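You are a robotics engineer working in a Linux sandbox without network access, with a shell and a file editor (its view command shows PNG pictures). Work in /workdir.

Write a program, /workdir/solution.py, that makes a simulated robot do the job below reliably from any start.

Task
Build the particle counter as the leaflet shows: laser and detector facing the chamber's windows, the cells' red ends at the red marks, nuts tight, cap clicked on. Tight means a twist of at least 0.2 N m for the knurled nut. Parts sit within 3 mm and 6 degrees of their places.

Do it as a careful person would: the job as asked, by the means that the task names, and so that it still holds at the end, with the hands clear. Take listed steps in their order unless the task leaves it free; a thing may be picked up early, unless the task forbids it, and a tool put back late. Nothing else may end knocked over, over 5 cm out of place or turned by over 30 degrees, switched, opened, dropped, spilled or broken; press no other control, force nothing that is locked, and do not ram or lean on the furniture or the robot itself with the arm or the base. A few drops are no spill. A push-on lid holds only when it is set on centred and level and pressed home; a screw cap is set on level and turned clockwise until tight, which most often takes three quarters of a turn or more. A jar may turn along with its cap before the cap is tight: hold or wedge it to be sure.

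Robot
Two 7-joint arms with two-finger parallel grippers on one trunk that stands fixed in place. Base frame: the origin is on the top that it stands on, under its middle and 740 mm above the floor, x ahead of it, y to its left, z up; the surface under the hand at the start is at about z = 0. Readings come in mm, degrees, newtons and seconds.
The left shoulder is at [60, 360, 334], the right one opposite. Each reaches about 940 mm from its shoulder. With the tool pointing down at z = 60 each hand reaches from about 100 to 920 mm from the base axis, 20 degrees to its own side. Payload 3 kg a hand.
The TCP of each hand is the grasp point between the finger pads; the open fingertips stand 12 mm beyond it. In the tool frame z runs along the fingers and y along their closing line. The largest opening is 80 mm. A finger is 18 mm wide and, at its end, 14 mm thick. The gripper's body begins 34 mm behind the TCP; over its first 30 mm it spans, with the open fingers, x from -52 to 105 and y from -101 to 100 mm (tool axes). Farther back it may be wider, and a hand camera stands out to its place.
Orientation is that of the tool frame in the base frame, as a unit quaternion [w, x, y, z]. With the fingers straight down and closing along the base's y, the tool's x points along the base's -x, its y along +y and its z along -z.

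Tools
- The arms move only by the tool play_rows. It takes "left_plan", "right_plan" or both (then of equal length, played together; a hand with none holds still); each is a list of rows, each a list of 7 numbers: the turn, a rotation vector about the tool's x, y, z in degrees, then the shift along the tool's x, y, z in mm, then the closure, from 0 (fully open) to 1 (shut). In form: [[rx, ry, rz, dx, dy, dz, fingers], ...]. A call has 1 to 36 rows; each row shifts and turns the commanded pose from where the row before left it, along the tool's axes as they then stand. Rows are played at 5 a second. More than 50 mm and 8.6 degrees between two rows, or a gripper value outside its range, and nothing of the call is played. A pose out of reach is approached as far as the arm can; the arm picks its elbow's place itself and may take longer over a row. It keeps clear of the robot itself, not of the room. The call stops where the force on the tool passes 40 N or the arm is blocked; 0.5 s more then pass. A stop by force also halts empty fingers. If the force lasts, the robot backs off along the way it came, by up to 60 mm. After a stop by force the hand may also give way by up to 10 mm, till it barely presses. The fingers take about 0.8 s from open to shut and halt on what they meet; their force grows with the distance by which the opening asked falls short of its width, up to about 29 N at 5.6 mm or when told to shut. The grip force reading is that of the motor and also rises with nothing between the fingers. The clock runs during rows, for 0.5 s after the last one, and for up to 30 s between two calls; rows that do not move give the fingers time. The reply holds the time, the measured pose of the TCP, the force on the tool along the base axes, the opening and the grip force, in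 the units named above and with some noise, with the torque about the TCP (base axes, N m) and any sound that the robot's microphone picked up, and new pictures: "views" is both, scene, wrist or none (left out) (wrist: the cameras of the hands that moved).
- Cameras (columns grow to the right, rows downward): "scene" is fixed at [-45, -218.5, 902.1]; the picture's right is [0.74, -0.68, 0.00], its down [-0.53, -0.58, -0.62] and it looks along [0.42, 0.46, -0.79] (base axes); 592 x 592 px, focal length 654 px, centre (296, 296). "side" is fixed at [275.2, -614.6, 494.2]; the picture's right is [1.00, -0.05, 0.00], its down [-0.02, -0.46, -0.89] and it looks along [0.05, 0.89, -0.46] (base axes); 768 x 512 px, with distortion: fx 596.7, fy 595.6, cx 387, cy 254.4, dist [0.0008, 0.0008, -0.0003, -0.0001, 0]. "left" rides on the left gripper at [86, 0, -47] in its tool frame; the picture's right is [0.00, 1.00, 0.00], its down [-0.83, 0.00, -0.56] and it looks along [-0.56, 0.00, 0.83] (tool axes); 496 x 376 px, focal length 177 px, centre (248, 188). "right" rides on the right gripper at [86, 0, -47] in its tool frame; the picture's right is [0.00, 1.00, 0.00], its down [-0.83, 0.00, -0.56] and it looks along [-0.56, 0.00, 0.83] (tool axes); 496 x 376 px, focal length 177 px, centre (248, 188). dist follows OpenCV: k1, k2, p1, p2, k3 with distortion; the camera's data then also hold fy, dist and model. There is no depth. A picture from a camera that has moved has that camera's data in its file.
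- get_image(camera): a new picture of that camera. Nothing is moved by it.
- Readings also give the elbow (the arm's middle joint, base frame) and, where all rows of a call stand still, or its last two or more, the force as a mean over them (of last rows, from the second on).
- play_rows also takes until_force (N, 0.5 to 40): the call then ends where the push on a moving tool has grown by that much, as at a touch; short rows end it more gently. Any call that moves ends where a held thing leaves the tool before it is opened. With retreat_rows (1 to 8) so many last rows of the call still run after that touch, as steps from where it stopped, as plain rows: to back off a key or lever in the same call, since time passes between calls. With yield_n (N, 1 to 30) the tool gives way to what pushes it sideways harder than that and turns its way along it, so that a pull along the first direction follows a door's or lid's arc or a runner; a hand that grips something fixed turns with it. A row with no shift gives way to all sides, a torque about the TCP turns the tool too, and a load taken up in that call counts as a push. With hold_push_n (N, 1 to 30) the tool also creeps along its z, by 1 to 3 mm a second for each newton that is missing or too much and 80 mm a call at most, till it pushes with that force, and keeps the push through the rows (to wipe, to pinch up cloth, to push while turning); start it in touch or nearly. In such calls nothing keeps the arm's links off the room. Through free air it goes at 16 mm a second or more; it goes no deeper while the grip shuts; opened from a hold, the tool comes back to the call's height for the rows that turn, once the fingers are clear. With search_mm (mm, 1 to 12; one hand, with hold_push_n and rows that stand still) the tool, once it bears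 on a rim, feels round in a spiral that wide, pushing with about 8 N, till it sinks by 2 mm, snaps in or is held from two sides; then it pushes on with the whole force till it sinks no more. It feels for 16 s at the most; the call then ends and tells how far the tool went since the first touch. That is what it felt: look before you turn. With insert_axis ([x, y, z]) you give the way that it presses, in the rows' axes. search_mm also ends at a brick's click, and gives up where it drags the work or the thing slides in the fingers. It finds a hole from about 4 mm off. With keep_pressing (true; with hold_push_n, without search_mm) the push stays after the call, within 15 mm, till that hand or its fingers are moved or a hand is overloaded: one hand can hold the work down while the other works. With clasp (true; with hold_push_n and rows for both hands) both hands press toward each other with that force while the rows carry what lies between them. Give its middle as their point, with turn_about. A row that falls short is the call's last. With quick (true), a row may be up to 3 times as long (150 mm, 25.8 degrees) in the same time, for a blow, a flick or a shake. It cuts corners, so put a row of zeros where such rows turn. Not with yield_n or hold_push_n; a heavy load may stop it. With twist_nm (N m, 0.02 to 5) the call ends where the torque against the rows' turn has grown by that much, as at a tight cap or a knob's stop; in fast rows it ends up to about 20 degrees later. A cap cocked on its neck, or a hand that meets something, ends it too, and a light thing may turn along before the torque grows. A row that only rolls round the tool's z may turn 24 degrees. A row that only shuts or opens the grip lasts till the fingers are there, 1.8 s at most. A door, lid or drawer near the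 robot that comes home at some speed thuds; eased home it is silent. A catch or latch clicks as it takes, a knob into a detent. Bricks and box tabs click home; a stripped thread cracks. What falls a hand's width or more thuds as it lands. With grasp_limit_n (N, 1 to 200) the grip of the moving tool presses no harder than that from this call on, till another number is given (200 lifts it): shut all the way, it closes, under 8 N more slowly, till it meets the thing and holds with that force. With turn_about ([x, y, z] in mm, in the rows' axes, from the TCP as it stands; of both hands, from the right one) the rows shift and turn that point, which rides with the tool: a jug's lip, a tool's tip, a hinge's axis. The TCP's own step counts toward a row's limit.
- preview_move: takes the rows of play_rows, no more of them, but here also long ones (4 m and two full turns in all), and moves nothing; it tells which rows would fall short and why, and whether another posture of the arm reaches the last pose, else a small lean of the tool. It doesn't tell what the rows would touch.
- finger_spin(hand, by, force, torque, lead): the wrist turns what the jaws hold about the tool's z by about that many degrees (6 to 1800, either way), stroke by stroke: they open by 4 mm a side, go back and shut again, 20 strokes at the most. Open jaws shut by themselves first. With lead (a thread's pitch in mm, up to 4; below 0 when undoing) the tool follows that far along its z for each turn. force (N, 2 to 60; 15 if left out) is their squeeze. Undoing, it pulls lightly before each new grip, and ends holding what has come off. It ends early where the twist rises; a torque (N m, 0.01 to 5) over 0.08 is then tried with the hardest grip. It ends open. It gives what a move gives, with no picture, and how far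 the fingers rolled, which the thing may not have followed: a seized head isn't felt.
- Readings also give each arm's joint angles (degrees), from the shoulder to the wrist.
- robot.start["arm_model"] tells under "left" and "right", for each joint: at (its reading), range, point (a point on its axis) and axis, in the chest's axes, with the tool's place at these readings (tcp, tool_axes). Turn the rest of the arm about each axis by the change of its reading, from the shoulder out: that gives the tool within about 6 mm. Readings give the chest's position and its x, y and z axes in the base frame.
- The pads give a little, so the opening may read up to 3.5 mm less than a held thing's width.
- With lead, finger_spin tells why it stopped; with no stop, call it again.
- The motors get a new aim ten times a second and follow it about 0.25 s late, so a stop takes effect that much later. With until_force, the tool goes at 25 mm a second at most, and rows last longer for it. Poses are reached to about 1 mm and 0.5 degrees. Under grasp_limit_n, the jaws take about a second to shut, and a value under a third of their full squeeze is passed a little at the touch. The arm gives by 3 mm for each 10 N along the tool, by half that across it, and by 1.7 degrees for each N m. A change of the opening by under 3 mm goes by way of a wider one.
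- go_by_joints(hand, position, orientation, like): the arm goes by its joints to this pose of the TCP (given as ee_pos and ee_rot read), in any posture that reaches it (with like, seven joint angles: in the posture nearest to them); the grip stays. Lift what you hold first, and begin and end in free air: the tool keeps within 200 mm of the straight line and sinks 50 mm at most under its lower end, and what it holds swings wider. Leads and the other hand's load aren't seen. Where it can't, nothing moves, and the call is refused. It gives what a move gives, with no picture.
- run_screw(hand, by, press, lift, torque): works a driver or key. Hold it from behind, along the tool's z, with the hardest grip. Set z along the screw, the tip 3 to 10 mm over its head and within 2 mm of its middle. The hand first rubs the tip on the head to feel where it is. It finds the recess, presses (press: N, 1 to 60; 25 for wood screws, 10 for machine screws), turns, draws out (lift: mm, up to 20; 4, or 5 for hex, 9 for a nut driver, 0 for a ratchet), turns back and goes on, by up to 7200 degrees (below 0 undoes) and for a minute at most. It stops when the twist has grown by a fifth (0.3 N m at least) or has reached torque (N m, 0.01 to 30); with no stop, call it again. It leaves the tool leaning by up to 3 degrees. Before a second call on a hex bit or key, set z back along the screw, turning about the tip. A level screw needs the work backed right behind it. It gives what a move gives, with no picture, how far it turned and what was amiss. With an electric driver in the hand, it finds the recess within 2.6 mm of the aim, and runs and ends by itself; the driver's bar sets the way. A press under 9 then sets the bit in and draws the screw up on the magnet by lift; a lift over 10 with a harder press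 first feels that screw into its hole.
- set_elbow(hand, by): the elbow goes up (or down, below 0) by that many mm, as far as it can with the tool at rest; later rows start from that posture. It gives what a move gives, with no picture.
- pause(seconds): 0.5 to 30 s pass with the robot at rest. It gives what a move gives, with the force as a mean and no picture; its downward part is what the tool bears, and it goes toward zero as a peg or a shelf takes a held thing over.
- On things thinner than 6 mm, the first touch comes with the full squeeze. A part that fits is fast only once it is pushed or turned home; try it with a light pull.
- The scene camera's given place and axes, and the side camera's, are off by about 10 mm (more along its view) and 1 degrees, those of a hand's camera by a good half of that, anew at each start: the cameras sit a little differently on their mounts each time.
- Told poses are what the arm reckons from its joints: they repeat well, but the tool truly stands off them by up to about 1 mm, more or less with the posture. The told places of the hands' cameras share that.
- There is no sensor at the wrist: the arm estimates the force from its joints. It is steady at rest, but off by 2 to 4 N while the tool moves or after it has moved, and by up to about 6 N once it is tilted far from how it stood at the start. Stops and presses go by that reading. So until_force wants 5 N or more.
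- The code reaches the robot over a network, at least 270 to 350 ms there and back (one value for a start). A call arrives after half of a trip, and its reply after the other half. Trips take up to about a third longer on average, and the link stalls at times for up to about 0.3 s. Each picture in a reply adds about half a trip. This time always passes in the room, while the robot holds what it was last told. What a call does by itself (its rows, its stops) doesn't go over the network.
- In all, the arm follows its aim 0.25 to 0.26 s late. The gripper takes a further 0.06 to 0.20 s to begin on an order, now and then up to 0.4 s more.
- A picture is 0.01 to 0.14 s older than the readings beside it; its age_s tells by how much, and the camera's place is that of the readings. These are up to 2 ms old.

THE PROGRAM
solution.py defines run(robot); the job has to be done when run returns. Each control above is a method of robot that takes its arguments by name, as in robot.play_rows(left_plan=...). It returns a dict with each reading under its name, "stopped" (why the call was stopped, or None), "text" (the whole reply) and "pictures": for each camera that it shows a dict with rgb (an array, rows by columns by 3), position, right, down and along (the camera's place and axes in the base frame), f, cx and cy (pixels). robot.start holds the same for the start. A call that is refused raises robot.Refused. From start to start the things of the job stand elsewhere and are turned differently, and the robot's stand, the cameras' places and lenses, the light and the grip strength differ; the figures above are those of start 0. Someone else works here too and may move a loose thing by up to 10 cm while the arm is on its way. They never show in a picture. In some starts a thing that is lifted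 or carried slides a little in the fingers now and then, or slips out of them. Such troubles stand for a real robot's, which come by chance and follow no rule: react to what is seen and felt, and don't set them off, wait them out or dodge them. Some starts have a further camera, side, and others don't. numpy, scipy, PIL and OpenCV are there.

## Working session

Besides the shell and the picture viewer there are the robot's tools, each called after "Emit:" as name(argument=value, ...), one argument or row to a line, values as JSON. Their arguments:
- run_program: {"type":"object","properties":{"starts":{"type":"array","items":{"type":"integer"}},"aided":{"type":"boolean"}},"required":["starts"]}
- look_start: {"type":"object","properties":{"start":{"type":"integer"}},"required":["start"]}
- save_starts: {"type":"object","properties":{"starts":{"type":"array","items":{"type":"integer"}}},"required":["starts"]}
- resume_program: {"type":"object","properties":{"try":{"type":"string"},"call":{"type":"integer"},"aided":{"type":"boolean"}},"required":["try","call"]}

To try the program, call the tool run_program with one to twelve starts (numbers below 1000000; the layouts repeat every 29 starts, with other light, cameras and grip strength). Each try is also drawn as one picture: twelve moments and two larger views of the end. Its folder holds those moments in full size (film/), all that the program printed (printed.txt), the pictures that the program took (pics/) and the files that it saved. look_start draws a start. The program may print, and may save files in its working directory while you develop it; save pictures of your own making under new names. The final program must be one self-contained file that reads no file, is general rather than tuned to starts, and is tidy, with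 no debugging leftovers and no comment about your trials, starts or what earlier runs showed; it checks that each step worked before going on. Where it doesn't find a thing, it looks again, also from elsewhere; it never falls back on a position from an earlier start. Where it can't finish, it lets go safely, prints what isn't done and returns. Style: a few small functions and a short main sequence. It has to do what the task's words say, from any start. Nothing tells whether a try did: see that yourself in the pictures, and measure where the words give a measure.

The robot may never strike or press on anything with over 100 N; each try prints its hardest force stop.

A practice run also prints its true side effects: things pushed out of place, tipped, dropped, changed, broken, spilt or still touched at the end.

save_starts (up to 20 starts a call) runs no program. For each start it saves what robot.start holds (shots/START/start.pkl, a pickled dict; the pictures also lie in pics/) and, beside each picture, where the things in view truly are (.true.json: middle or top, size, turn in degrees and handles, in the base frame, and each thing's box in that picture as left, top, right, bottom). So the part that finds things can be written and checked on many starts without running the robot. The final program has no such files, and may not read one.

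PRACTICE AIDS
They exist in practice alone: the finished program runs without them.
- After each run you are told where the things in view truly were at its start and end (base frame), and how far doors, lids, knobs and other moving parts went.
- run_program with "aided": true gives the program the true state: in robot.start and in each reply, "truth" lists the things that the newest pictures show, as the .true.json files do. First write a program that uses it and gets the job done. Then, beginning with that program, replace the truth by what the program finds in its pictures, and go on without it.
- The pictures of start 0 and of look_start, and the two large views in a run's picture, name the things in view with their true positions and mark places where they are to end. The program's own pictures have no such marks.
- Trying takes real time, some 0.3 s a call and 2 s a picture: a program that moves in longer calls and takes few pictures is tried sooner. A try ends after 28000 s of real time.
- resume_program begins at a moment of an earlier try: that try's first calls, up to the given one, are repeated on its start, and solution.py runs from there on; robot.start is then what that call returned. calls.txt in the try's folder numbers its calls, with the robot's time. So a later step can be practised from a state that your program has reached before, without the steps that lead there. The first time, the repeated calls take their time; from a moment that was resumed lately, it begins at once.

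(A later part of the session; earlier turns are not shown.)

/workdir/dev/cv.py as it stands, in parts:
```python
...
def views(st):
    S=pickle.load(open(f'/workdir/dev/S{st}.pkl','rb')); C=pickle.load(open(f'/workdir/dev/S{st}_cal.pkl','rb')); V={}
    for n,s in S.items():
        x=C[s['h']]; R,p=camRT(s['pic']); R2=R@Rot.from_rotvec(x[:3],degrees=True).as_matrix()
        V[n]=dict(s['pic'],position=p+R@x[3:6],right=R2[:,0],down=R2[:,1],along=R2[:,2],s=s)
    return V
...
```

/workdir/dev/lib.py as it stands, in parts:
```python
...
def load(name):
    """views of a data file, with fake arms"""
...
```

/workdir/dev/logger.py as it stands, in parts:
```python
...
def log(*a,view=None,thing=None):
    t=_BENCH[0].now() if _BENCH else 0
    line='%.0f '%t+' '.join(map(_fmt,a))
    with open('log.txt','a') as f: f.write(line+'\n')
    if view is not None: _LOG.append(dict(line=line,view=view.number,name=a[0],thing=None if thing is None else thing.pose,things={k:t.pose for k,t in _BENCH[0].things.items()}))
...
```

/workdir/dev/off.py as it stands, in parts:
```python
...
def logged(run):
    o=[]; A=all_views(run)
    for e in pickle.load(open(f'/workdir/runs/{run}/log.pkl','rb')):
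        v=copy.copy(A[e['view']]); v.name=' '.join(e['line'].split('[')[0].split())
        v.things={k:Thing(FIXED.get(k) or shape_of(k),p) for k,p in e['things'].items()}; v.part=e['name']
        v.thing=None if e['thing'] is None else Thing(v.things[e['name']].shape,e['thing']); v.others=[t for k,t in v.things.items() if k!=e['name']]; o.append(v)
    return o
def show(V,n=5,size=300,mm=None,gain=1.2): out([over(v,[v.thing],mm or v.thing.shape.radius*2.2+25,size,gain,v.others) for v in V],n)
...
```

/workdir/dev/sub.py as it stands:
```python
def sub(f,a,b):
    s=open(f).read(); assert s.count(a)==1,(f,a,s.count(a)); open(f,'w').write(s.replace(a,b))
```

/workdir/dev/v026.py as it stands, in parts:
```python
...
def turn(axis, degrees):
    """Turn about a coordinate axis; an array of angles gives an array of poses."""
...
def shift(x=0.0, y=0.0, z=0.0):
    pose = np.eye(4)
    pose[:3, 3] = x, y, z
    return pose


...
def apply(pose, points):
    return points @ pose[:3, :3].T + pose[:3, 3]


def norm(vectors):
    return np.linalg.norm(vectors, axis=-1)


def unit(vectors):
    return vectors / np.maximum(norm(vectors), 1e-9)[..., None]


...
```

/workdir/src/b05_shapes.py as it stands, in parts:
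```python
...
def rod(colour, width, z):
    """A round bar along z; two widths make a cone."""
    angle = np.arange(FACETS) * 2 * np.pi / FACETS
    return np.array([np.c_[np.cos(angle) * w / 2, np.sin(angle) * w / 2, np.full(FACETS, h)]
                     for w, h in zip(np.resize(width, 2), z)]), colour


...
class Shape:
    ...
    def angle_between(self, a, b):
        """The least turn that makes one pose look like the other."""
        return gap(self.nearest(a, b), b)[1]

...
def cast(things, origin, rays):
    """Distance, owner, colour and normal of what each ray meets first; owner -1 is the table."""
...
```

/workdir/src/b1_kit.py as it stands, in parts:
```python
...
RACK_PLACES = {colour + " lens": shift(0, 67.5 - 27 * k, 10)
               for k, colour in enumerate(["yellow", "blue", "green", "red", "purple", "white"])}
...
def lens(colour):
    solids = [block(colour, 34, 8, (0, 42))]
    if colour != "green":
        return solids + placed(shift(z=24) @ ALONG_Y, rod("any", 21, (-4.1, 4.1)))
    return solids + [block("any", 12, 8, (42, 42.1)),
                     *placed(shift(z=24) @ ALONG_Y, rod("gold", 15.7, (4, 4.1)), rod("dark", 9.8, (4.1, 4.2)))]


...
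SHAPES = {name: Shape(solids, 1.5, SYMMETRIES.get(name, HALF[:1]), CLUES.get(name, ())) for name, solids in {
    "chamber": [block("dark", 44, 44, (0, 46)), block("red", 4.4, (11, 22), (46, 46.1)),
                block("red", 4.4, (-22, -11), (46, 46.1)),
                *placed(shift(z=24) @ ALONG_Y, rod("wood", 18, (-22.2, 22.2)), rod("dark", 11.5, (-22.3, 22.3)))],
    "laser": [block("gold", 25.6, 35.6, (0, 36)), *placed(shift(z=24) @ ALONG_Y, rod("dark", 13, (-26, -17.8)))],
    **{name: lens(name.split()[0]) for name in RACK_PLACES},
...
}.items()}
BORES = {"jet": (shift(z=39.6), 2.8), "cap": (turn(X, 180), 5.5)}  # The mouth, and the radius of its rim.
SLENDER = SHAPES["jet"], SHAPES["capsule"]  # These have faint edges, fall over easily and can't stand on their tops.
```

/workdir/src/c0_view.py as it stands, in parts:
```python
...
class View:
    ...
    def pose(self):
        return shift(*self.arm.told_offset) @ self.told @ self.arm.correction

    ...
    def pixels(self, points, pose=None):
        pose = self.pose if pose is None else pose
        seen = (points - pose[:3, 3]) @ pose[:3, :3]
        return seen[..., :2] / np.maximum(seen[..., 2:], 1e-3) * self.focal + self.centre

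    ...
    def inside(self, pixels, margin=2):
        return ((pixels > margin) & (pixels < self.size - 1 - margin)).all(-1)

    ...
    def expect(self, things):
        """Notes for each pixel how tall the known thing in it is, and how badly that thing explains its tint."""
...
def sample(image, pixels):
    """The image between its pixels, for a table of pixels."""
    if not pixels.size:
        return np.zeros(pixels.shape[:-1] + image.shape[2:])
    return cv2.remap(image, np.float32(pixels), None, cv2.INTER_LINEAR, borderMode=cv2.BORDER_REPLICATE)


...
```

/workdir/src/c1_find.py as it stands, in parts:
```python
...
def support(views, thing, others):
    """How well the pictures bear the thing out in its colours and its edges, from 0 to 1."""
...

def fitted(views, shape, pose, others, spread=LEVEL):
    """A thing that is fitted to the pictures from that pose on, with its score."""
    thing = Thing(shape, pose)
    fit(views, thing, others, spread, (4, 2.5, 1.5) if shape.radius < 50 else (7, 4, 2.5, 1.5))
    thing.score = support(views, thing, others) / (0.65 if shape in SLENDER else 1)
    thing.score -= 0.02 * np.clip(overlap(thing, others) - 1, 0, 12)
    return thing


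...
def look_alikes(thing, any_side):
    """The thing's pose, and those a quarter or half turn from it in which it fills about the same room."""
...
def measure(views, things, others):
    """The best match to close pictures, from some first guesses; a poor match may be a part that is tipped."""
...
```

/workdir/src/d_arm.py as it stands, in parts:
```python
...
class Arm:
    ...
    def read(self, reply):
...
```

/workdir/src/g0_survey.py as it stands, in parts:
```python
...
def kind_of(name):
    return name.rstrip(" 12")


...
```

```bash
cd /workdir && cat > dev/t69.py <<'E'
exec(open('/workdir/dev/off.py').read())
G={}
for run in [f.split('/')[-2] for f in sorted(glob.glob('runs/03[4-9]_*/views.pkl')+glob.glob('runs/04*/views.pkl'))]:
    if 'lens located' not in open(f'runs/{run}/log.txt').read(): continue
    for v in logged(run):
        if 'lens located' in v.name and v.thing is not None: G.setdefault((run,v.name.split()[0],v.part),[]).append(v)
S=[]
for k,W in G.items():
    oth=W[0].others; th=W[0].thing
    for v in W: v.expect(oth)
    t=fitted(W,th.shape,th.pose,oth)
    if t.score<.25: continue
    f=fitted(W,th.shape,th.pose@shift(z=42)@turn(Y,180),oth)
    print(k[0][:3]+k[0][9:],k[1],k[2],len(W),t.pose[Z,:3].round(1),'%.2f flipped %.2f'%(t.score,f.score))
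    if abs(t.pose[Z,Z])<.9 or f.score>t.score-.08: S+=W[:2]
show(S[:15],5,280)
E
rm -f v/s.png; python dev/t69.py
```

```text
035105 405 red lens 3 [0. 0. 1.] 0.58 flipped 0.58
040114 400 red lens 3 [0. 1. 0.] 0.55 flipped 0.54
040114 459 red lens 3 [0.2 1.  0. ] 0.61 flipped 0.60
04190 481 yellow lens 3 [ 0. -0.  1.] 0.55 flipped 0.51
04296 393 green lens 3 [-0. -0.  1.] 0.40 flipped 0.31
045101 399 purple lens 3 [-0.  0.  1.] 0.48 flipped 0.42
045101 443 purple lens 3 [-0.  0.  1.] 0.47 flipped 0.41
045110 396 white lens 3 [0. 0. 1.] 0.59 flipped 0.56
```

View /workdir/v/s.png

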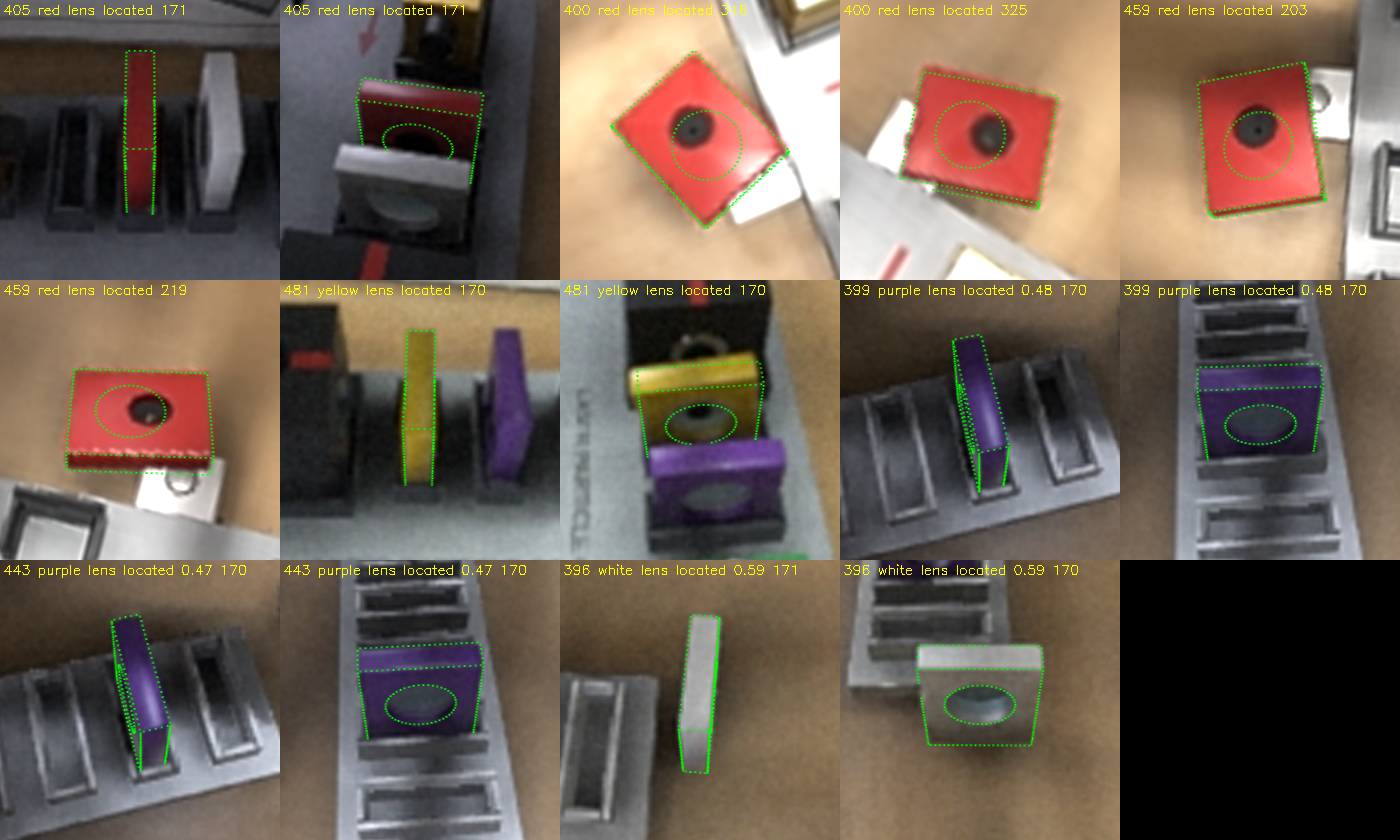

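```bash
cd /workdir && cat > dev/t68.py <<'E'
exec(open('/workdir/dev/off.py').read())
import multiprocessing as mp,os
def faces(z): return [shift(0,4,z)@turn(X,-90),shift(0,-4,z)@turn(X,90)]
TR={'chamber':[shift(0,y,46) for y in(-16.5,16.5)],**{n:faces(31.5) for n in RACK_PLACES},'red lens':faces(27),'green lens':[shift(z=42),faces(29)[0]]}
FA={'chamber':[turn(Z,90)@shift(0,y,46) for y in(-16.5,16.5)]+[shift(22,16,23)@turn(Y,90)],**{n:faces(38) for n in RACK_PLACES},'red lens':faces(33),'green lens':[faces(29)[1],faces(35)[0]]}
G=np.array([[(x,y,0) for y in(-1,0,1)] for x in(0,-13,13)],float)
def con(v,t,tell,oth):
    P=t.pose@tell; px=v.pixels(apply(P,G)); eye=v.pose[:3,3]-P[:3,3]; f=unit(eye)@P[:3,Z]
    if f<.2 or not v.inside(px).all() or v.cast([t,*oth],px.reshape(-1,2))[1].any(): return None
    on,*b=sample(v.tints,px).mean(1); d=np.mean(b,0)-on; return norm(d),norm(d[:2]),f,norm(eye)
def one(run):
    o=[]
    for v in logged(run):
        if v.part in TR and v.thing is not None and ('seen' in v.name or 'located' in v.name) and float(support([v.expect(v.others) or v],v.thing,v.others))>.25:
            if run[:3]+run[9:] in('040114','04298','045127','045126'): continue
            for kind,T in(('true',TR),('false',FA)):
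                for k,tell in enumerate(T[v.part]):
                    c=con(v,v.thing,tell,v.others)
                    if c: o.append((kind,v.part+('%d'%k if 'green' in v.part else ''),run+' '+v.name,*c))
    return o
runs=[f.split('/')[-2] for f in sorted(glob.glob('runs/03[45]_*/views.pkl')+glob.glob('runs/04[0125]*/views.pkl'))]
with mp.Pool() as p: O=sum(p.map(one,runs,1),[])
pickle.dump(O,open('/tmp/tell.pkl','wb'))
for name in sorted({o[1] for o in O}):
    for kind in ('true','false'):
        c=np.array([o[3:] for o in O if o[:2]==(kind,name)])
        if len(c): print(name,kind,len(c),np.percentile(c[:,0],[0,5,50,95,100]).round(2),'ab',np.percentile(c[:,1],[0,5,50,95,100]).round(2),'f',np.percentile(c[:,2],[0,50,100]).round(1))
E
time OMP_NUM_THREADS=1 python dev/t68.py
```

```text
blue lens true 54 [0.43 0.46 0.65 0.75 0.8 ] ab [0.06 0.35 0.5  0.64 0.7 ] f [0.5 0.6 0.7]
blue lens false 54 [0.01 0.02 0.07 0.18 0.22] ab [0.   0.02 0.06 0.17 0.19] f [0.5 0.6 0.8]
chamber true 182 [0.15 0.32 0.73 0.96 1.06] ab [0.13 0.31 0.71 0.94 1.04] f [0.4 0.7 1. ]
chamber false 198 [0.   0.01 0.02 0.07 0.09] ab [0.   0.   0.01 0.04 0.08] f [0.3 0.7 1. ]
green lens0 true 61 [0.04 0.34 0.56 0.66 0.72] ab [0.01 0.21 0.4  0.51 0.54] f [0.4 0.8 0.9]
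green lens0 false 47 [0.01 0.01 0.03 0.06 0.08] ab [0.   0.01 0.02 0.05 0.07] f [0.4 0.6 0.9]
green lens1 true 9 [0.56 0.56 0.59 0.65 0.67] ab [0.49 0.51 0.56 0.65 0.67] f [0.6 0.6 0.7]
green lens1 false 9 [0.06 0.06 0.09 0.14 0.15] ab [0.05 0.05 0.08 0.14 0.14] f [0.6 0.6 0.7]
purple lens true 56 [0.23 0.37 0.49 0.58 0.58] ab [0.21 0.34 0.45 0.5  0.54] f [0.4 0.6 0.7]
purple lens false 56 [0.   0.01 0.03 0.07 0.08] ab [0.   0.01 0.03 0.07 0.07] f [0.4 0.6 0.8]
red lens true 53 [0.47 0.59 0.74 0.94 1.01] ab [0.14 0.4  0.6  0.86 0.96] f [0.5 0.6 0.7]
red lens false 55 [0.01 0.02 0.09 0.22 0.31] ab [0.   0.01 0.08 0.22 0.3 ] f [0.5 0.6 0.7]
white lens true 55 [0.06 0.1  0.2  0.27 0.27] ab [0.05 0.08 0.13 0.17 0.18] f [0.5 0.6 0.8]
white lens false 55 [0.   0.01 0.02 0.07 0.12] ab [0.   0.   0.01 0.02 0.03] f [0.5 0.6 0.8]
yellow lens true 54 [0.78 0.93 1.06 1.16 1.29] ab [0.59 0.88 0.99 1.15 1.28] f [0.5 0.6 0.8]
yellow lens false 54 [0.02 0.03 0.08 0.28 0.45] ab [0.02 0.02 0.07 0.28 0.45] f [0.5 0.6 0.8]
real	0m33.745s
user	0m59.854s
sys	0m5.163s
```

```bash
cd /workdir && python - <<'E'
import pickle,numpy as np
O=pickle.load(open('/tmp/tell.pkl','rb'))
for name in sorted({o[1] for o in O}):
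    print(name,*[np.percentile([np.sqrt(o[4]**2+.16*(o[3]**2-o[4]**2)) for o in O if o[:2]==(k,name)],p).round(2) for k,p in(('true',[0,3,50]),('false',[50,97,100]))])
print([(o[2],round(o[3],2)) for o in O if o[:2]==('true','green lens0') and o[3]<.3])
E
cat > /tmp/e.py <<'E'
exec(open('/workdir/dev/sub.py').read())
f='src/b1_kit.py'
sub(f,'''rod("any", 21, (-4.1, 4.1)))''','''rod("any", 12 if colour == "red" else 21, (-4.1, 4.1)))''')
sub(f,'''BORES = {''','''FRONT, BACK = shift(y=4) @ turn(X, -90), shift(y=-4) @ turn(X, 90)
TELLTALES = {  # Spots (with z outward) that tell which way round a part is, and by how much they stand out at the least.
    SHAPES["chamber"]: ([shift(0, -16.5, 46), shift(0, 16.5, 46)], 0.11),
    SHAPES["green lens"]: ([shift(z=42), shift(z=29) @ FRONT], 0.2),
    **{SHAPES[colour + " lens"]: ([shift(z=z) @ FRONT, shift(z=z) @ BACK], contrast) for colour, z, contrast in [
        ("white", 31.5, 0.06), ("red", 27, 0.33), ("blue", 31.5, 0.27), ("purple", 31.5, 0.17), ("yellow", 31.5, 0.55)]}}
BORES = {''')
f='src/c1_find.py'
sub(f,'''def fitted(views''','''def telltale(views, thing, others):
    """How plainly the spots that tell the thing's way round stand out from their sides: 0 to 1.5, and 1 if none shows."""
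    spots, least = TELLTALES.get(thing.shape, ((), 1))
    patches, seen = np.array([[(x, y, 0) for y in (-1, 0, 1)] for x in (0, -13, 13)]), [(1, 0.05)]
    for view, spot in itertools.product(views, spots):
        pose = thing.pose @ spot
        pixels, facing = view.pixels(apply(pose, patches)), unit(view.pose[:3, 3] - pose[:3, 3]) @ pose[:3, Z]
        if facing > 0.2 and view.inside(pixels).all() and not view.cast([thing, *others], pixels.reshape(-1, 2))[1].any():
            middle, left, right = sample(view.tints, pixels).mean(1) * (1, 1, 0.4)
            seen.append((min(norm(middle - (left + right) / 2) / least, 1.5), facing - 0.2))
    return np.average(np.array(seen)[:, 0], weights=np.array(seen)[:, 1])


def fitted(views''')
sub(f,"support(views, thing, others) / (0.65 if shape in SLENDER else 1)","support(views, thing, others) * telltale(views, thing, others) / (0.65 if shape in SLENDER else 1)")
E
python /tmp/e.py; python dev/t67.py | grep -v "^034104\|^04498" ; python dev/t69.py
```

```text
blue lens [0.22 0.35 0.53] [0.06 0.19 0.2 ]
chamber [0.13 0.28 0.71] [0.02 0.05 0.08]
green lens0 [0.04 0.09 0.43] [0.02 0.06 0.07]
green lens1 [0.5  0.51 0.56] [0.08 0.14 0.14]
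purple lens [0.21 0.28 0.45] [0.03 0.07 0.07]
red lens [0.26 0.39 0.62] [0.09 0.23 0.3 ]
white lens [0.05 0.07 0.14] [0.01 0.04 0.05]
yellow lens [0.62 0.89 1.  ] [0.07 0.31 0.45]
[('041_start95 373 green lens located', np.float32(0.25)), ('041_start95 412 green lens located', np.float32(0.04)), ('041_start95 433 green lens located', np.float32(0.09))]
035104 248 2 0.7300+ 0.4300- 0.38-00 | up 0.73 [0.19 0.63] [0.19 0.63]
035105 179 2 0.7200+ 0.4400- 0.4300- | up 0.72 [0.15 0.63] [0.15 0.63]
035108 185 3 0.7400+ 0.4100- 0.3600- | up 0.74 [0.42 0.53] [0.42 0.53]
04187 270 3 0.9500+ 0.4800- 0.4100- | up 0.95 [0.34 0.76] [0.34 0.76]
04189 218 2 0.8400+ 0.5500- 0.4300- | up 0.84 [0.37 0.71] [0.37 0.71]
04189 246 2 1.0500+ 0.6200- 0.57-00 | up 1.05 [0.47 0.81] [0.47 0.81]
04293 226 3 0.8400+ 0.5200- 0.4000- | up 0.84 [0.53 0.58] [0.53 0.58]
04293 266 3 -0.05-00 -0.0500- -0.07+00 | up -0.09 [-0.44  0.11] [-0.36  0.16]
04293 319 3 -0.030+0 -0.030+0 -0.040+0 | up -0.08 [-0.38  0.13] [-0.31  0.16]
04293 339 3 -0.070-0 -0.070-0 -0.0700- | up -0.10 [-0.46  0.08] [-0.44  0.12]
04293 444 3 0.4800+ 0.2600- 0.2400- | up 0.48 [0.2  0.38] [0.2  0.38]
04298 389 3 0.6400- 0.48-00 0.4200- | up 0.04 [0.36 0.49] [0.51 0.7 ]
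04398 391 3 0.8300+ 0.3400- 0.3100- | up 0.83 [0.21 0.7 ] [0.21 0.7 ]
045126 246 2 0.7800+ 0.59-00 0.5300- | up 0.78 [0.33 0.61] [0.33 0.61]
045126 296 2 0.7700+ 0.63+00 0.5700- | up 0.77 [0.29 0.62] [0.29 0.62]
045126 352 2 0.7800+ 0.63+00 0.5800- | up 0.78 [0.34 0.61] [0.34 0.61]
045126 414 2 0.7800+ 0.63+00 0.5800- | up 0.78 [0.33 0.61] [0.33 0.61]
045126 472 2 0.7700+ 0.62+00 0.5700- | up 0.77 [0.31 0.61] [0.31 0.61]
045126 532 2 0.7800+ 0.63+00 0.5700- | up 0.78 [0.33 0.61] [0.33 0.61]
045126 596 2 0.7700+ 0.60+00 0.5500- | up 0.77 [0.3  0.61] [0.3  0.61]
045126 704 3 0.9000+ 0.5000- 0.4600- | up 0.90 [0.52 0.64] [0.52 0.64]
045127 259 3 0.7300- 0.55+00 0.4900- | up 0.08 [0.44 0.56] [0.58 0.79]
045127 344 3 0.66-00 0.4900- 0.4200- | up 0.07 [0.35 0.38] [0.46 0.55]
045127 389 3 0.64-00 0.4700- 0.4000- | up 0.06 [0.37 0.34] [0.43 0.56]
035105 405 red lens 3 [0. 0. 1.] 0.91 flipped 0.48
04190 481 yellow lens 3 [ 0. -0.  1.] 0.81 flipped 0.51
04296 393 green lens 3 [-0. -0.  1.] 0.59 flipped 0.42
045101 399 purple lens 3 [-0.  0.  1.] 0.67 flipped 0.23
045101 443 purple lens 3 [-0.  0.  1.] 0.66 flipped 0.17
045110 396 white lens 3 [0. 0. 1.] 0.70 flipped 0.48Traceback (most recent call last):
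  File "/workdir/dev/t69.py", line 16, in <module>
    show(S[:15],5,280)
    ~~~~^^^^^^^^^^^^^^
  File "<string>", line 55, in show
  File "<string>", line 12, in out
  File "<string>", line 8, in grid
ValueError: max() iterable argument is empty
```

```bash
cd /workdir && cat > dev/t70.py <<'E'
exec(open('/workdir/dev/off.py').read())
import multiprocessing as mp
def one(run):
    o=[]; G=collections.defaultdict(list)
    if ' located' not in open(f'runs/{run}/log.txt').read(): return o
    for v in logged(run):
        if ' located' in v.name and v.thing is not None and v.part!='chamber': G[v.name.split()[0],v.part].append(v)
    for k,W in G.items():
        oth=W[0].others; th=W[0].thing
        for v in W: v.expect(oth)
        t=measure(W,[th],oth)
        if t.score<.25: continue
        T=[fitted(W,t.shape,p,oth) for p in look_alikes(t,True)]; T=[x for x in T if t.shape.angle_between(x.pose,t.pose)>30]
        s=max(T,key=lambda x:x.score,default=None)
        o.append((kind_of(k[1]),run[:3]+run[9:],k[0],t.score,s.score if s else 0,t.pose[Z,Z],s.pose[Z,Z] if s else 0,t.shape.angle_between(t.pose,th.pose)))
    return o
runs=[f.split('/')[-2] for f in sorted(glob.glob('runs/03[4-9]_*/views.pkl')+glob.glob('runs/04*/views.pkl'))]
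with mp.Pool() as p: O=sum(p.map(one,runs,1),[])
for k in sorted({o[0] for o in O}):
    print(k,' | '.join('%s@%s %.2f/%.2f u%.0f/%.0f%s'%(*o[1:7],' CH' if o[7]>30 else '') for o in O if o[0]==k and (o[3]-o[4]<.12 or o[7]>30)),'n=%d'%sum(o[0]==k for o in O))
E
OMP_NUM_THREADS=1 python dev/t70.py
```

```text
board  n=2
cap 035104@593 0.75/0.75 u1/-1 CH | 038102@578 0.67/0.69 u-0/-0 | 038102@664 0.64/0.63 u-0/-0 | 039102@583 0.65/0.65 u-0/-0 | 04189@714 0.70/0.69 u-0/-0 | 04189@857 0.61/0.59 u1/-1 n=6
capsule  n=5
cell  n=15
green lens 04195@373 0.33/0.51 u-1/1 CH n=2
jet 034100@172 0.67/0.65 u0/0 | 040114@748 0.56/0.53 u0/0 n=8
laser 035108@373 0.55/0.50 u1/-1 | 04092@212 0.41/0.40 u0/-0 | 04092@251 0.55/0.52 u1/-1 n=4
pump  n=2
purple lens  n=2
red lens 040114@400 0.79/0.52 u0/-0 CH | 040114@459 0.99/0.34 u-0/-0 CH n=3
sleeve  n=8
spacer 04298@231 0.29/0.20 u0/0 n=9
white lens  n=1
yellow lens  n=1
```

```bash
cd /workdir && cat mk.sh && wc -l src/*.py && ls dev | head -100 && ls runs | tail -10
```

```text
#!/bin/sh
cd /workdir; cat src/[a-k]*.py "$@" > solution.py; python -m py_compile solution.py && wc -l solution.py
   90 src/a_geo.py
   34 src/b00_colours.py
  142 src/b05_shapes.py
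  123 src/b1_kit.py
  157 src/c0_view.py
  265 src/c1_find.py
  177 src/d_arm.py
  178 src/e_plan.py
  156 src/f0_grip.py
  192 src/g0_survey.py
  288 src/h_do.py
   68 src/i_nuts.py
   20 src/k_run.py
 1890 total
C9.pkl
D
D20.pkl
D24.pkl
D28.pkl
D3.pkl
D8.pkl
D9.pkl
E
E1.pkl
E10.pkl
E10_things.pkl
E13.pkl
E13_things.pkl
E17.pkl
E17_things.pkl
E1_things.pkl
E28.pkl
E28_things.pkl
E3.pkl
E3_things.pkl
E8.pkl
E8_things.pkl
F
G
L
S13.pkl
S13_cal.pkl
S19.pkl
S19_cal.pkl
ba.py
cal.pkl
chk.py
cols.pkl
crop.py
cv.py
dry.py
geo.py
gold.py
inhand.pkl
kin.py
lib.py
lib0.py
logger.py
m_parts.py
m_plate.py
main1.py
main2.py
main3.py
main_close.py
main_data.py
main_survey.py
mkdata.py
mos.py
off.py
ortho.py
plate9.pkl
refine.py
selfcol.pkl
selfcol2.pkl
sheet.py
show.py
stuck_04.pkl
stuck_07.pkl
stuck_13.pkl
sub.py
t1.py
t10.py
t11.py
t12.py
t13.py
t14.py
t15.py
t16.py
t17.py
t18.py
t19.py
t2.py
t20.py
t21.py
t22.py
t23.py
t24.py
t25.py
t26.py
t27.py
t28.py
t29.py
t3.py
t30.py
t31.py
t32.py
t33.py
t34.py
t35.py
t36.py
t37.py
t38.py
t39.py
t4.py
042_start98
042_start99
043_start98
044_start98
045_start101
045_start103
045_start106
045_start110
045_start126
045_start127
```

```bash
cd /workdir && cat src/a_geo.py src/b00_colours.py src/b05_shapes.py
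```

```text
"""Builds the particle counter of the leaflet.

Every thing is described by a few convex solids. The hand cameras find a thing by its colours and
fix its pose by its edges; grips and arm postures are chosen by their clearance from all that was seen.
Lengths are in mm, angles in degrees, poses are 4 x 4 matrices in the robot's base frame.
"""
import collections
import contextlib
import copy
import functools
import itertools

import cv2
import numpy as np
from scipy import ndimage
from scipy.spatial import cKDTree
from scipy.spatial.transform import Rotation
from scipy.special import ndtr


class Trouble(Exception):
    """A step did not work."""


class NoWay(Trouble):
    """An arm cannot get to a pose."""


class Lost(Trouble):
    """A part is not where it was thought to be."""


# ---------------------------------------------------------------- poses

X, Y, Z = 0, 1, 2


def turn(axis, degrees):
    """Turn about a coordinate axis; an array of angles gives an array of poses."""
    angle = np.radians(np.asarray(degrees, float))
    i, j = (axis + 1) % 3, (axis + 2) % 3
    pose = np.zeros(angle.shape + (4, 4))
    pose[..., axis, axis] = pose[..., 3, 3] = 1
    pose[..., i, i] = pose[..., j, j] = np.cos(angle)
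    pose[..., j, i], pose[..., i, j] = np.sin(angle), -np.sin(angle)
    return pose


def shift(x=0.0, y=0.0, z=0.0):
    pose = np.eye(4)
    pose[:3, 3] = x, y, z
    return pose


def motion(step):
    """Pose from a shift and a rotation vector."""
    pose = shift(*step[:3])
    pose[:3, :3] = cv2.Rodrigues(np.radians(np.asarray(step[3:6], float)))[0]
    return pose


def step_of(pose):
    return np.r_[pose[:3, 3], Rotation.from_matrix(pose[:3, :3]).as_rotvec(degrees=True)]


def nudged(pose, step):
    """The pose, shifted along the outer axes and turned about its own origin."""
    return shift(*pose[:3, 3]) @ motion(step) @ shift(*-pose[:3, 3]) @ pose


def gap(a, b):
    """Distance and angle between two poses."""
    step = step_of(inv(a) @ b)
    return norm(step[:3]), norm(step[3:])


def apply(pose, points):
    return points @ pose[:3, :3].T + pose[:3, 3]


def norm(vectors):
    return np.linalg.norm(vectors, axis=-1)


def unit(vectors):
    return vectors / np.maximum(norm(vectors), 1e-9)[..., None]


inv = np.linalg.inv
DOWN = turn(Y, 180)
# ---------------------------------------------------------------- colours
# A tint is (red against blue, green against both, brightness against the table's), in logarithms.
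# Each material has a usual tint, a spread of its saturation and a spread of its brightness.

COLOURS = {
    "wood": (0.36, 0.045, 0, 0.05, 0.13), "grey": (0, 0, 0.07, 0.04, 0.16), "white": (0.06, 0.006, 0.1, 0.06, 0.17),
    "dark": (0.17, 0.015, -0.47, 0.18, 0.16), "red": (0.72, -0.32, -0.22, 0.23, 0.19),
    "orange": (0.95, 0.07, -0.28, 0.23, 0.19), "gold": (0.73, 0.2, -0.15, 0.2, 0.18),
    "yellow": (0.68, 0.27, -0.1, 0.25, 0.18), "green": (-0.12, 0.37, -0.28, 0.17, 0.18),
    "teal": (-0.5, 0.29, -0.2, 0.22, 0.17), "blue": (-0.45, -0.07, -0.24, 0.21, 0.16),
    "purple": (-0.11, -0.3, -0.22, 0.13, 0.17), "navy": (-0.05, 0.14, -0.63, 0.13, 0.18),
    "bore": (0.15, 0.015, -0.5, 0.18, 0.16),
    "metal": (0.1, 0.008, 0.03, 0.11, 0.17), "any": (0, 0, 0, 1, 1),
}
COLOUR_NAMES = list(COLOURS)
WOOD, GREY, DARK, BORE, METAL, ANY = map(COLOUR_NAMES.index, ("wood", "grey", "dark", "bore", "metal", "any"))
TINTS, SATURATION_SPREAD, BRIGHTNESS_SPREAD = np.split(np.float32(list(COLOURS.values())), [3, 4], 1)
HUES = np.float32(unit(TINTS[:, :2] + (1e-3, 1e-4)))
SPREADS = np.c_[SATURATION_SPREAD, 0.02 + 0.09 * norm(TINTS[:, :2] - (0.2, 0)), BRIGHTNESS_SPREAD].astype(np.float32)
SPREADS[[COLOUR_NAMES.index("green"), COLOUR_NAMES.index("navy")], 1] = 0.13


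def tint(rgb):
    return np.log(rgb + 6) @ np.float32([[0.7, -0.4, 0.15], [0, 0.8, 0.15], [-0.7, -0.4, 0.15]])


def strangeness(tints, colours):
    """Minus the log likelihood that the materials show these tints."""
    a, b, light = np.moveaxis(tints - TINTS[colours], -1, 0)
    (cos, sin), spread = np.moveaxis(HUES[colours], -1, 0), np.moveaxis(SPREADS[colours], -1, 0)
    distance = ((a * cos + b * sin) / spread[0]) ** 2 + ((b * cos - a * sin) / spread[1]) ** 2 + (light / spread[2]) ** 2
    return 3.5 * np.log1p(distance / 4) + np.log(SPREADS.prod(1) / 1e-3)[colours]


# ---------------------------------------------------------------- shapes

FACETS = 24


def block(colour, x, y, z):
    """A box; each extent is a range, or a width about zero."""
    (x0, x1), (y0, y1) = (e if np.ndim(e) else (-e / 2, e / 2) for e in (x, y))
    return np.array([[(x0, y0, h), (x1, y0, h), (x1, y1, h), (x0, y1, h)] for h in z], float), colour


def rod(colour, width, z):
    """A round bar along z; two widths make a cone."""
    angle = np.arange(FACETS) * 2 * np.pi / FACETS
    return np.array([np.c_[np.cos(angle) * w / 2, np.sin(angle) * w / 2, np.full(FACETS, h)]
                     for w, h in zip(np.resize(width, 2), z)]), colour


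def placed(pose, *solids):
    return [(apply(pose, rings), colour) for rings, colour in solids]


def wall(colour, length, inner, z, thickness=2.5, bevel=2.2):
    """A wall along x whose inner face, at y = inner, leans back toward the top."""
    rings, _ = block(colour, length, (inner, inner + thickness), z)
    rings[1, :2, Y] += bevel
    return rings, colour


def socket(colour, x, y, z, thickness=2.5, bevel=2.2):
    """Four walls round an opening."""
    return [solid for k, (a, b) in enumerate([(x, y), (y, x)] * 2)
            for solid in placed(turn(Z, 90 * k), wall(colour, a + 2 * thickness, b / 2, z, thickness, bevel))]


class Shape:
    """Convex solids, with their planes and with points along their edges and on their skin."""

    def __init__(self, solids, spacing=1.5, symmetries=np.eye(4)[None], clues=()):
        self.symmetries = symmetries
        planes, edges, patches = [], [], []
        for number, ((low, high), _) in enumerate(solids):
            low2, high2 = np.roll(low, -1, 0), np.roll(high, -1, 0)
            sides = unit(np.cross(low2 - low, high - low))
            up = np.tile(unit(high.mean(0) - low.mean(0)), (len(low), 1))
            normals, anchors = np.vstack([sides, -up[0], up[0]]), np.vstack([low, low[0], high[0]])
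            planes.append(np.resize(np.c_[normals, -(normals * anchors).sum(1)], (FACETS + 2, 4)))
            edges += [np.stack(e, 1) for e in ((low, low2, sides, -up), (high, high2, sides, up),
                                               (low, high, sides, np.roll(sides, 1, 0)))]
            for a, b, c, normal in ((low, low2, high, sides), (high, low2, high2, sides),
                                    (low, low2, 0 * low + low.mean(0), -up), (high, high2, 0 * low + high.mean(0), up)):
                patches.append(np.c_[a, b, c, normal, np.full(len(low), number)])
        self.planes = np.array(planes)
        self.colours = np.array([COLOUR_NAMES.index(colour) for _, colour in solids])
        self.balls = np.array([[*r.mean((0, 1)), norm(r - r.mean((0, 1))).max()] for r, _ in solids])
        self.corners = np.vstack([rings.reshape(-1, 3) for rings, _ in solids])
        self.starts = np.cumsum([rings.size // 3 for rings, _ in solids])[:-1]
        self.middle = (self.corners.min(0) + self.corners.max(0)) / 2
        self.radius = norm(self.corners - self.middle).max()
        self.sample_edges(np.vstack(edges), spacing)
        self.sample_skin(np.vstack(patches), spacing)
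        self.clues = [(COLOUR_NAMES[np.bincount(self.skin_colours).argmax()], self.middle, self.radius), *clues]

    def sample_edges(self, edges, spacing):
        counts = (norm(edges[:, 1] - edges[:, 0]) / spacing).round().astype(int)
        start, end, *faces = np.repeat(edges, counts, 0).transpose(1, 0, 2)
        share = np.concatenate([(np.arange(n) + 0.5) / n for n in counts if n])
        points = start + (end - start) * share[:, None]
        free = self.depth_of(points) < 0.05
        self.edge_points, self.edge_ways = points[free], unit(end - start)[free]
        self.edge_faces = np.array(faces)[:, free]

    def sample_skin(self, patches, spacing):
        """Spreads points over the skin in random order; rare colours get more than their share of the telling ones."""
        random, (a, b, c, normals) = np.random.default_rng(0), np.split(patches[:, :12], 4, 1)
        area = np.cumsum(norm(np.cross(b - a, c - a)) / 2)
        k = np.searchsorted(area, np.arange(0, area[-1], spacing ** 2 / 2))
        points = (np.stack([a[k], b[k], c[k]], 1) * random.dirichlet((1, 1, 1), len(k))[..., None]).sum(1)
        free = self.depth_of(points + 0.02 * normals[k]) < 0
        points, normals, colours = points[free], normals[k][free], self.colours[patches[k, 12].astype(int)][free]
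        order = random.permutation(len(points))[:2000]
        self.skin, self.skin_normals, self.skin_colours = points[order], normals[order], colours[order]
        self.telling = points[np.argsort(random.random(len(points)) * np.sqrt(np.bincount(colours))[colours])[:300]]
        self.points = np.vstack([self.edge_points, points[::8]])

    def nearest(self, pose, like):
        """Of the poses that look like the first, the one that is turned most like the second."""
        return pose @ self.symmetries[(self.symmetries[:, :3, :3] * (inv(pose) @ like)[:3, :3]).sum((1, 2)).argmax()]

    def angle_between(self, a, b):
        """The least turn that makes one pose look like the other."""
        return gap(self.nearest(a, b), b)[1]

    def resting(self, pose, level):
        """The pose, lowered or raised till the shape touches that level."""
        return shift(z=level - apply(pose, self.corners)[:, Z].min()) @ pose

    def depth_of(self, points):
        """How deep the points lie inside."""
        return np.max([-(points @ p[:, :3].T + p[:, 3]).max(1) for p in self.planes], 0)

    def hits(self, origin, rays):
        """Ray numbers, distances, solids and normals of all meetings with the unit rays."""
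        offsets = self.balls[:, :3] - origin
        ray, solid = np.nonzero((offsets ** 2).sum(1) - (rays @ offsets.T) ** 2 < self.balls[:, 3] ** 2)
        slope = np.einsum("npk,nk->np", self.planes[solid, :, :3], rays[ray])
        reach = -(self.planes @ np.r_[origin, 1])[solid] / np.where(slope == 0, 1e-12, slope)
        entries = np.where(slope < 0, reach, -1e9)
        entry = entries.max(1)
        met = (entry > 0) & (entry < np.where(slope >= 0, reach, 1e9).min(1))
        return ray[met], entry[met], solid[met], self.planes[solid, entries.argmax(1), :3][met]


class Thing:
    """A shape at a pose, with how well the pictures bore that out and how often it was found there again."""

    def __init__(self, shape, pose):
        self.shape, self.pose, self.score, self.refound = shape, pose, 1.0, 0

    @property
    def middle(self):
        return apply(self.pose, self.shape.middle)


def cast(things, origin, rays):
    """Distance, owner, colour and normal of what each ray meets first; owner -1 is the table."""
    with np.errstate(divide="ignore"):
        depth = np.where(rays[:, Z] < 0, -origin[Z] / rays[:, Z], 1e5)
    owner, colour, normal = np.full(len(rays), -1), np.full(len(rays), WOOD), np.tile([0, 0, 1.0], (len(rays), 1))
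    for number, thing in enumerate(things):
        offset, turned = thing.middle - origin, thing.pose[:3, :3]
        near = np.flatnonzero(offset @ offset - (rays @ offset) ** 2 < thing.shape.radius ** 2)
        if len(near):
            ray, distance, solid, facing = thing.shape.hits((origin - thing.pose[:3, 3]) @ turned, rays[near] @ turned)
            order = np.argsort(-distance)
            order = order[distance[order] < depth[near[ray[order]]]]
            k = near[ray[order]]
            depth[k], owner[k] = distance[order], number
            colour[k], normal[k] = thing.shape.colours[solid[order]], facing[order] @ turned.T
    return depth, owner, colour, normal
```

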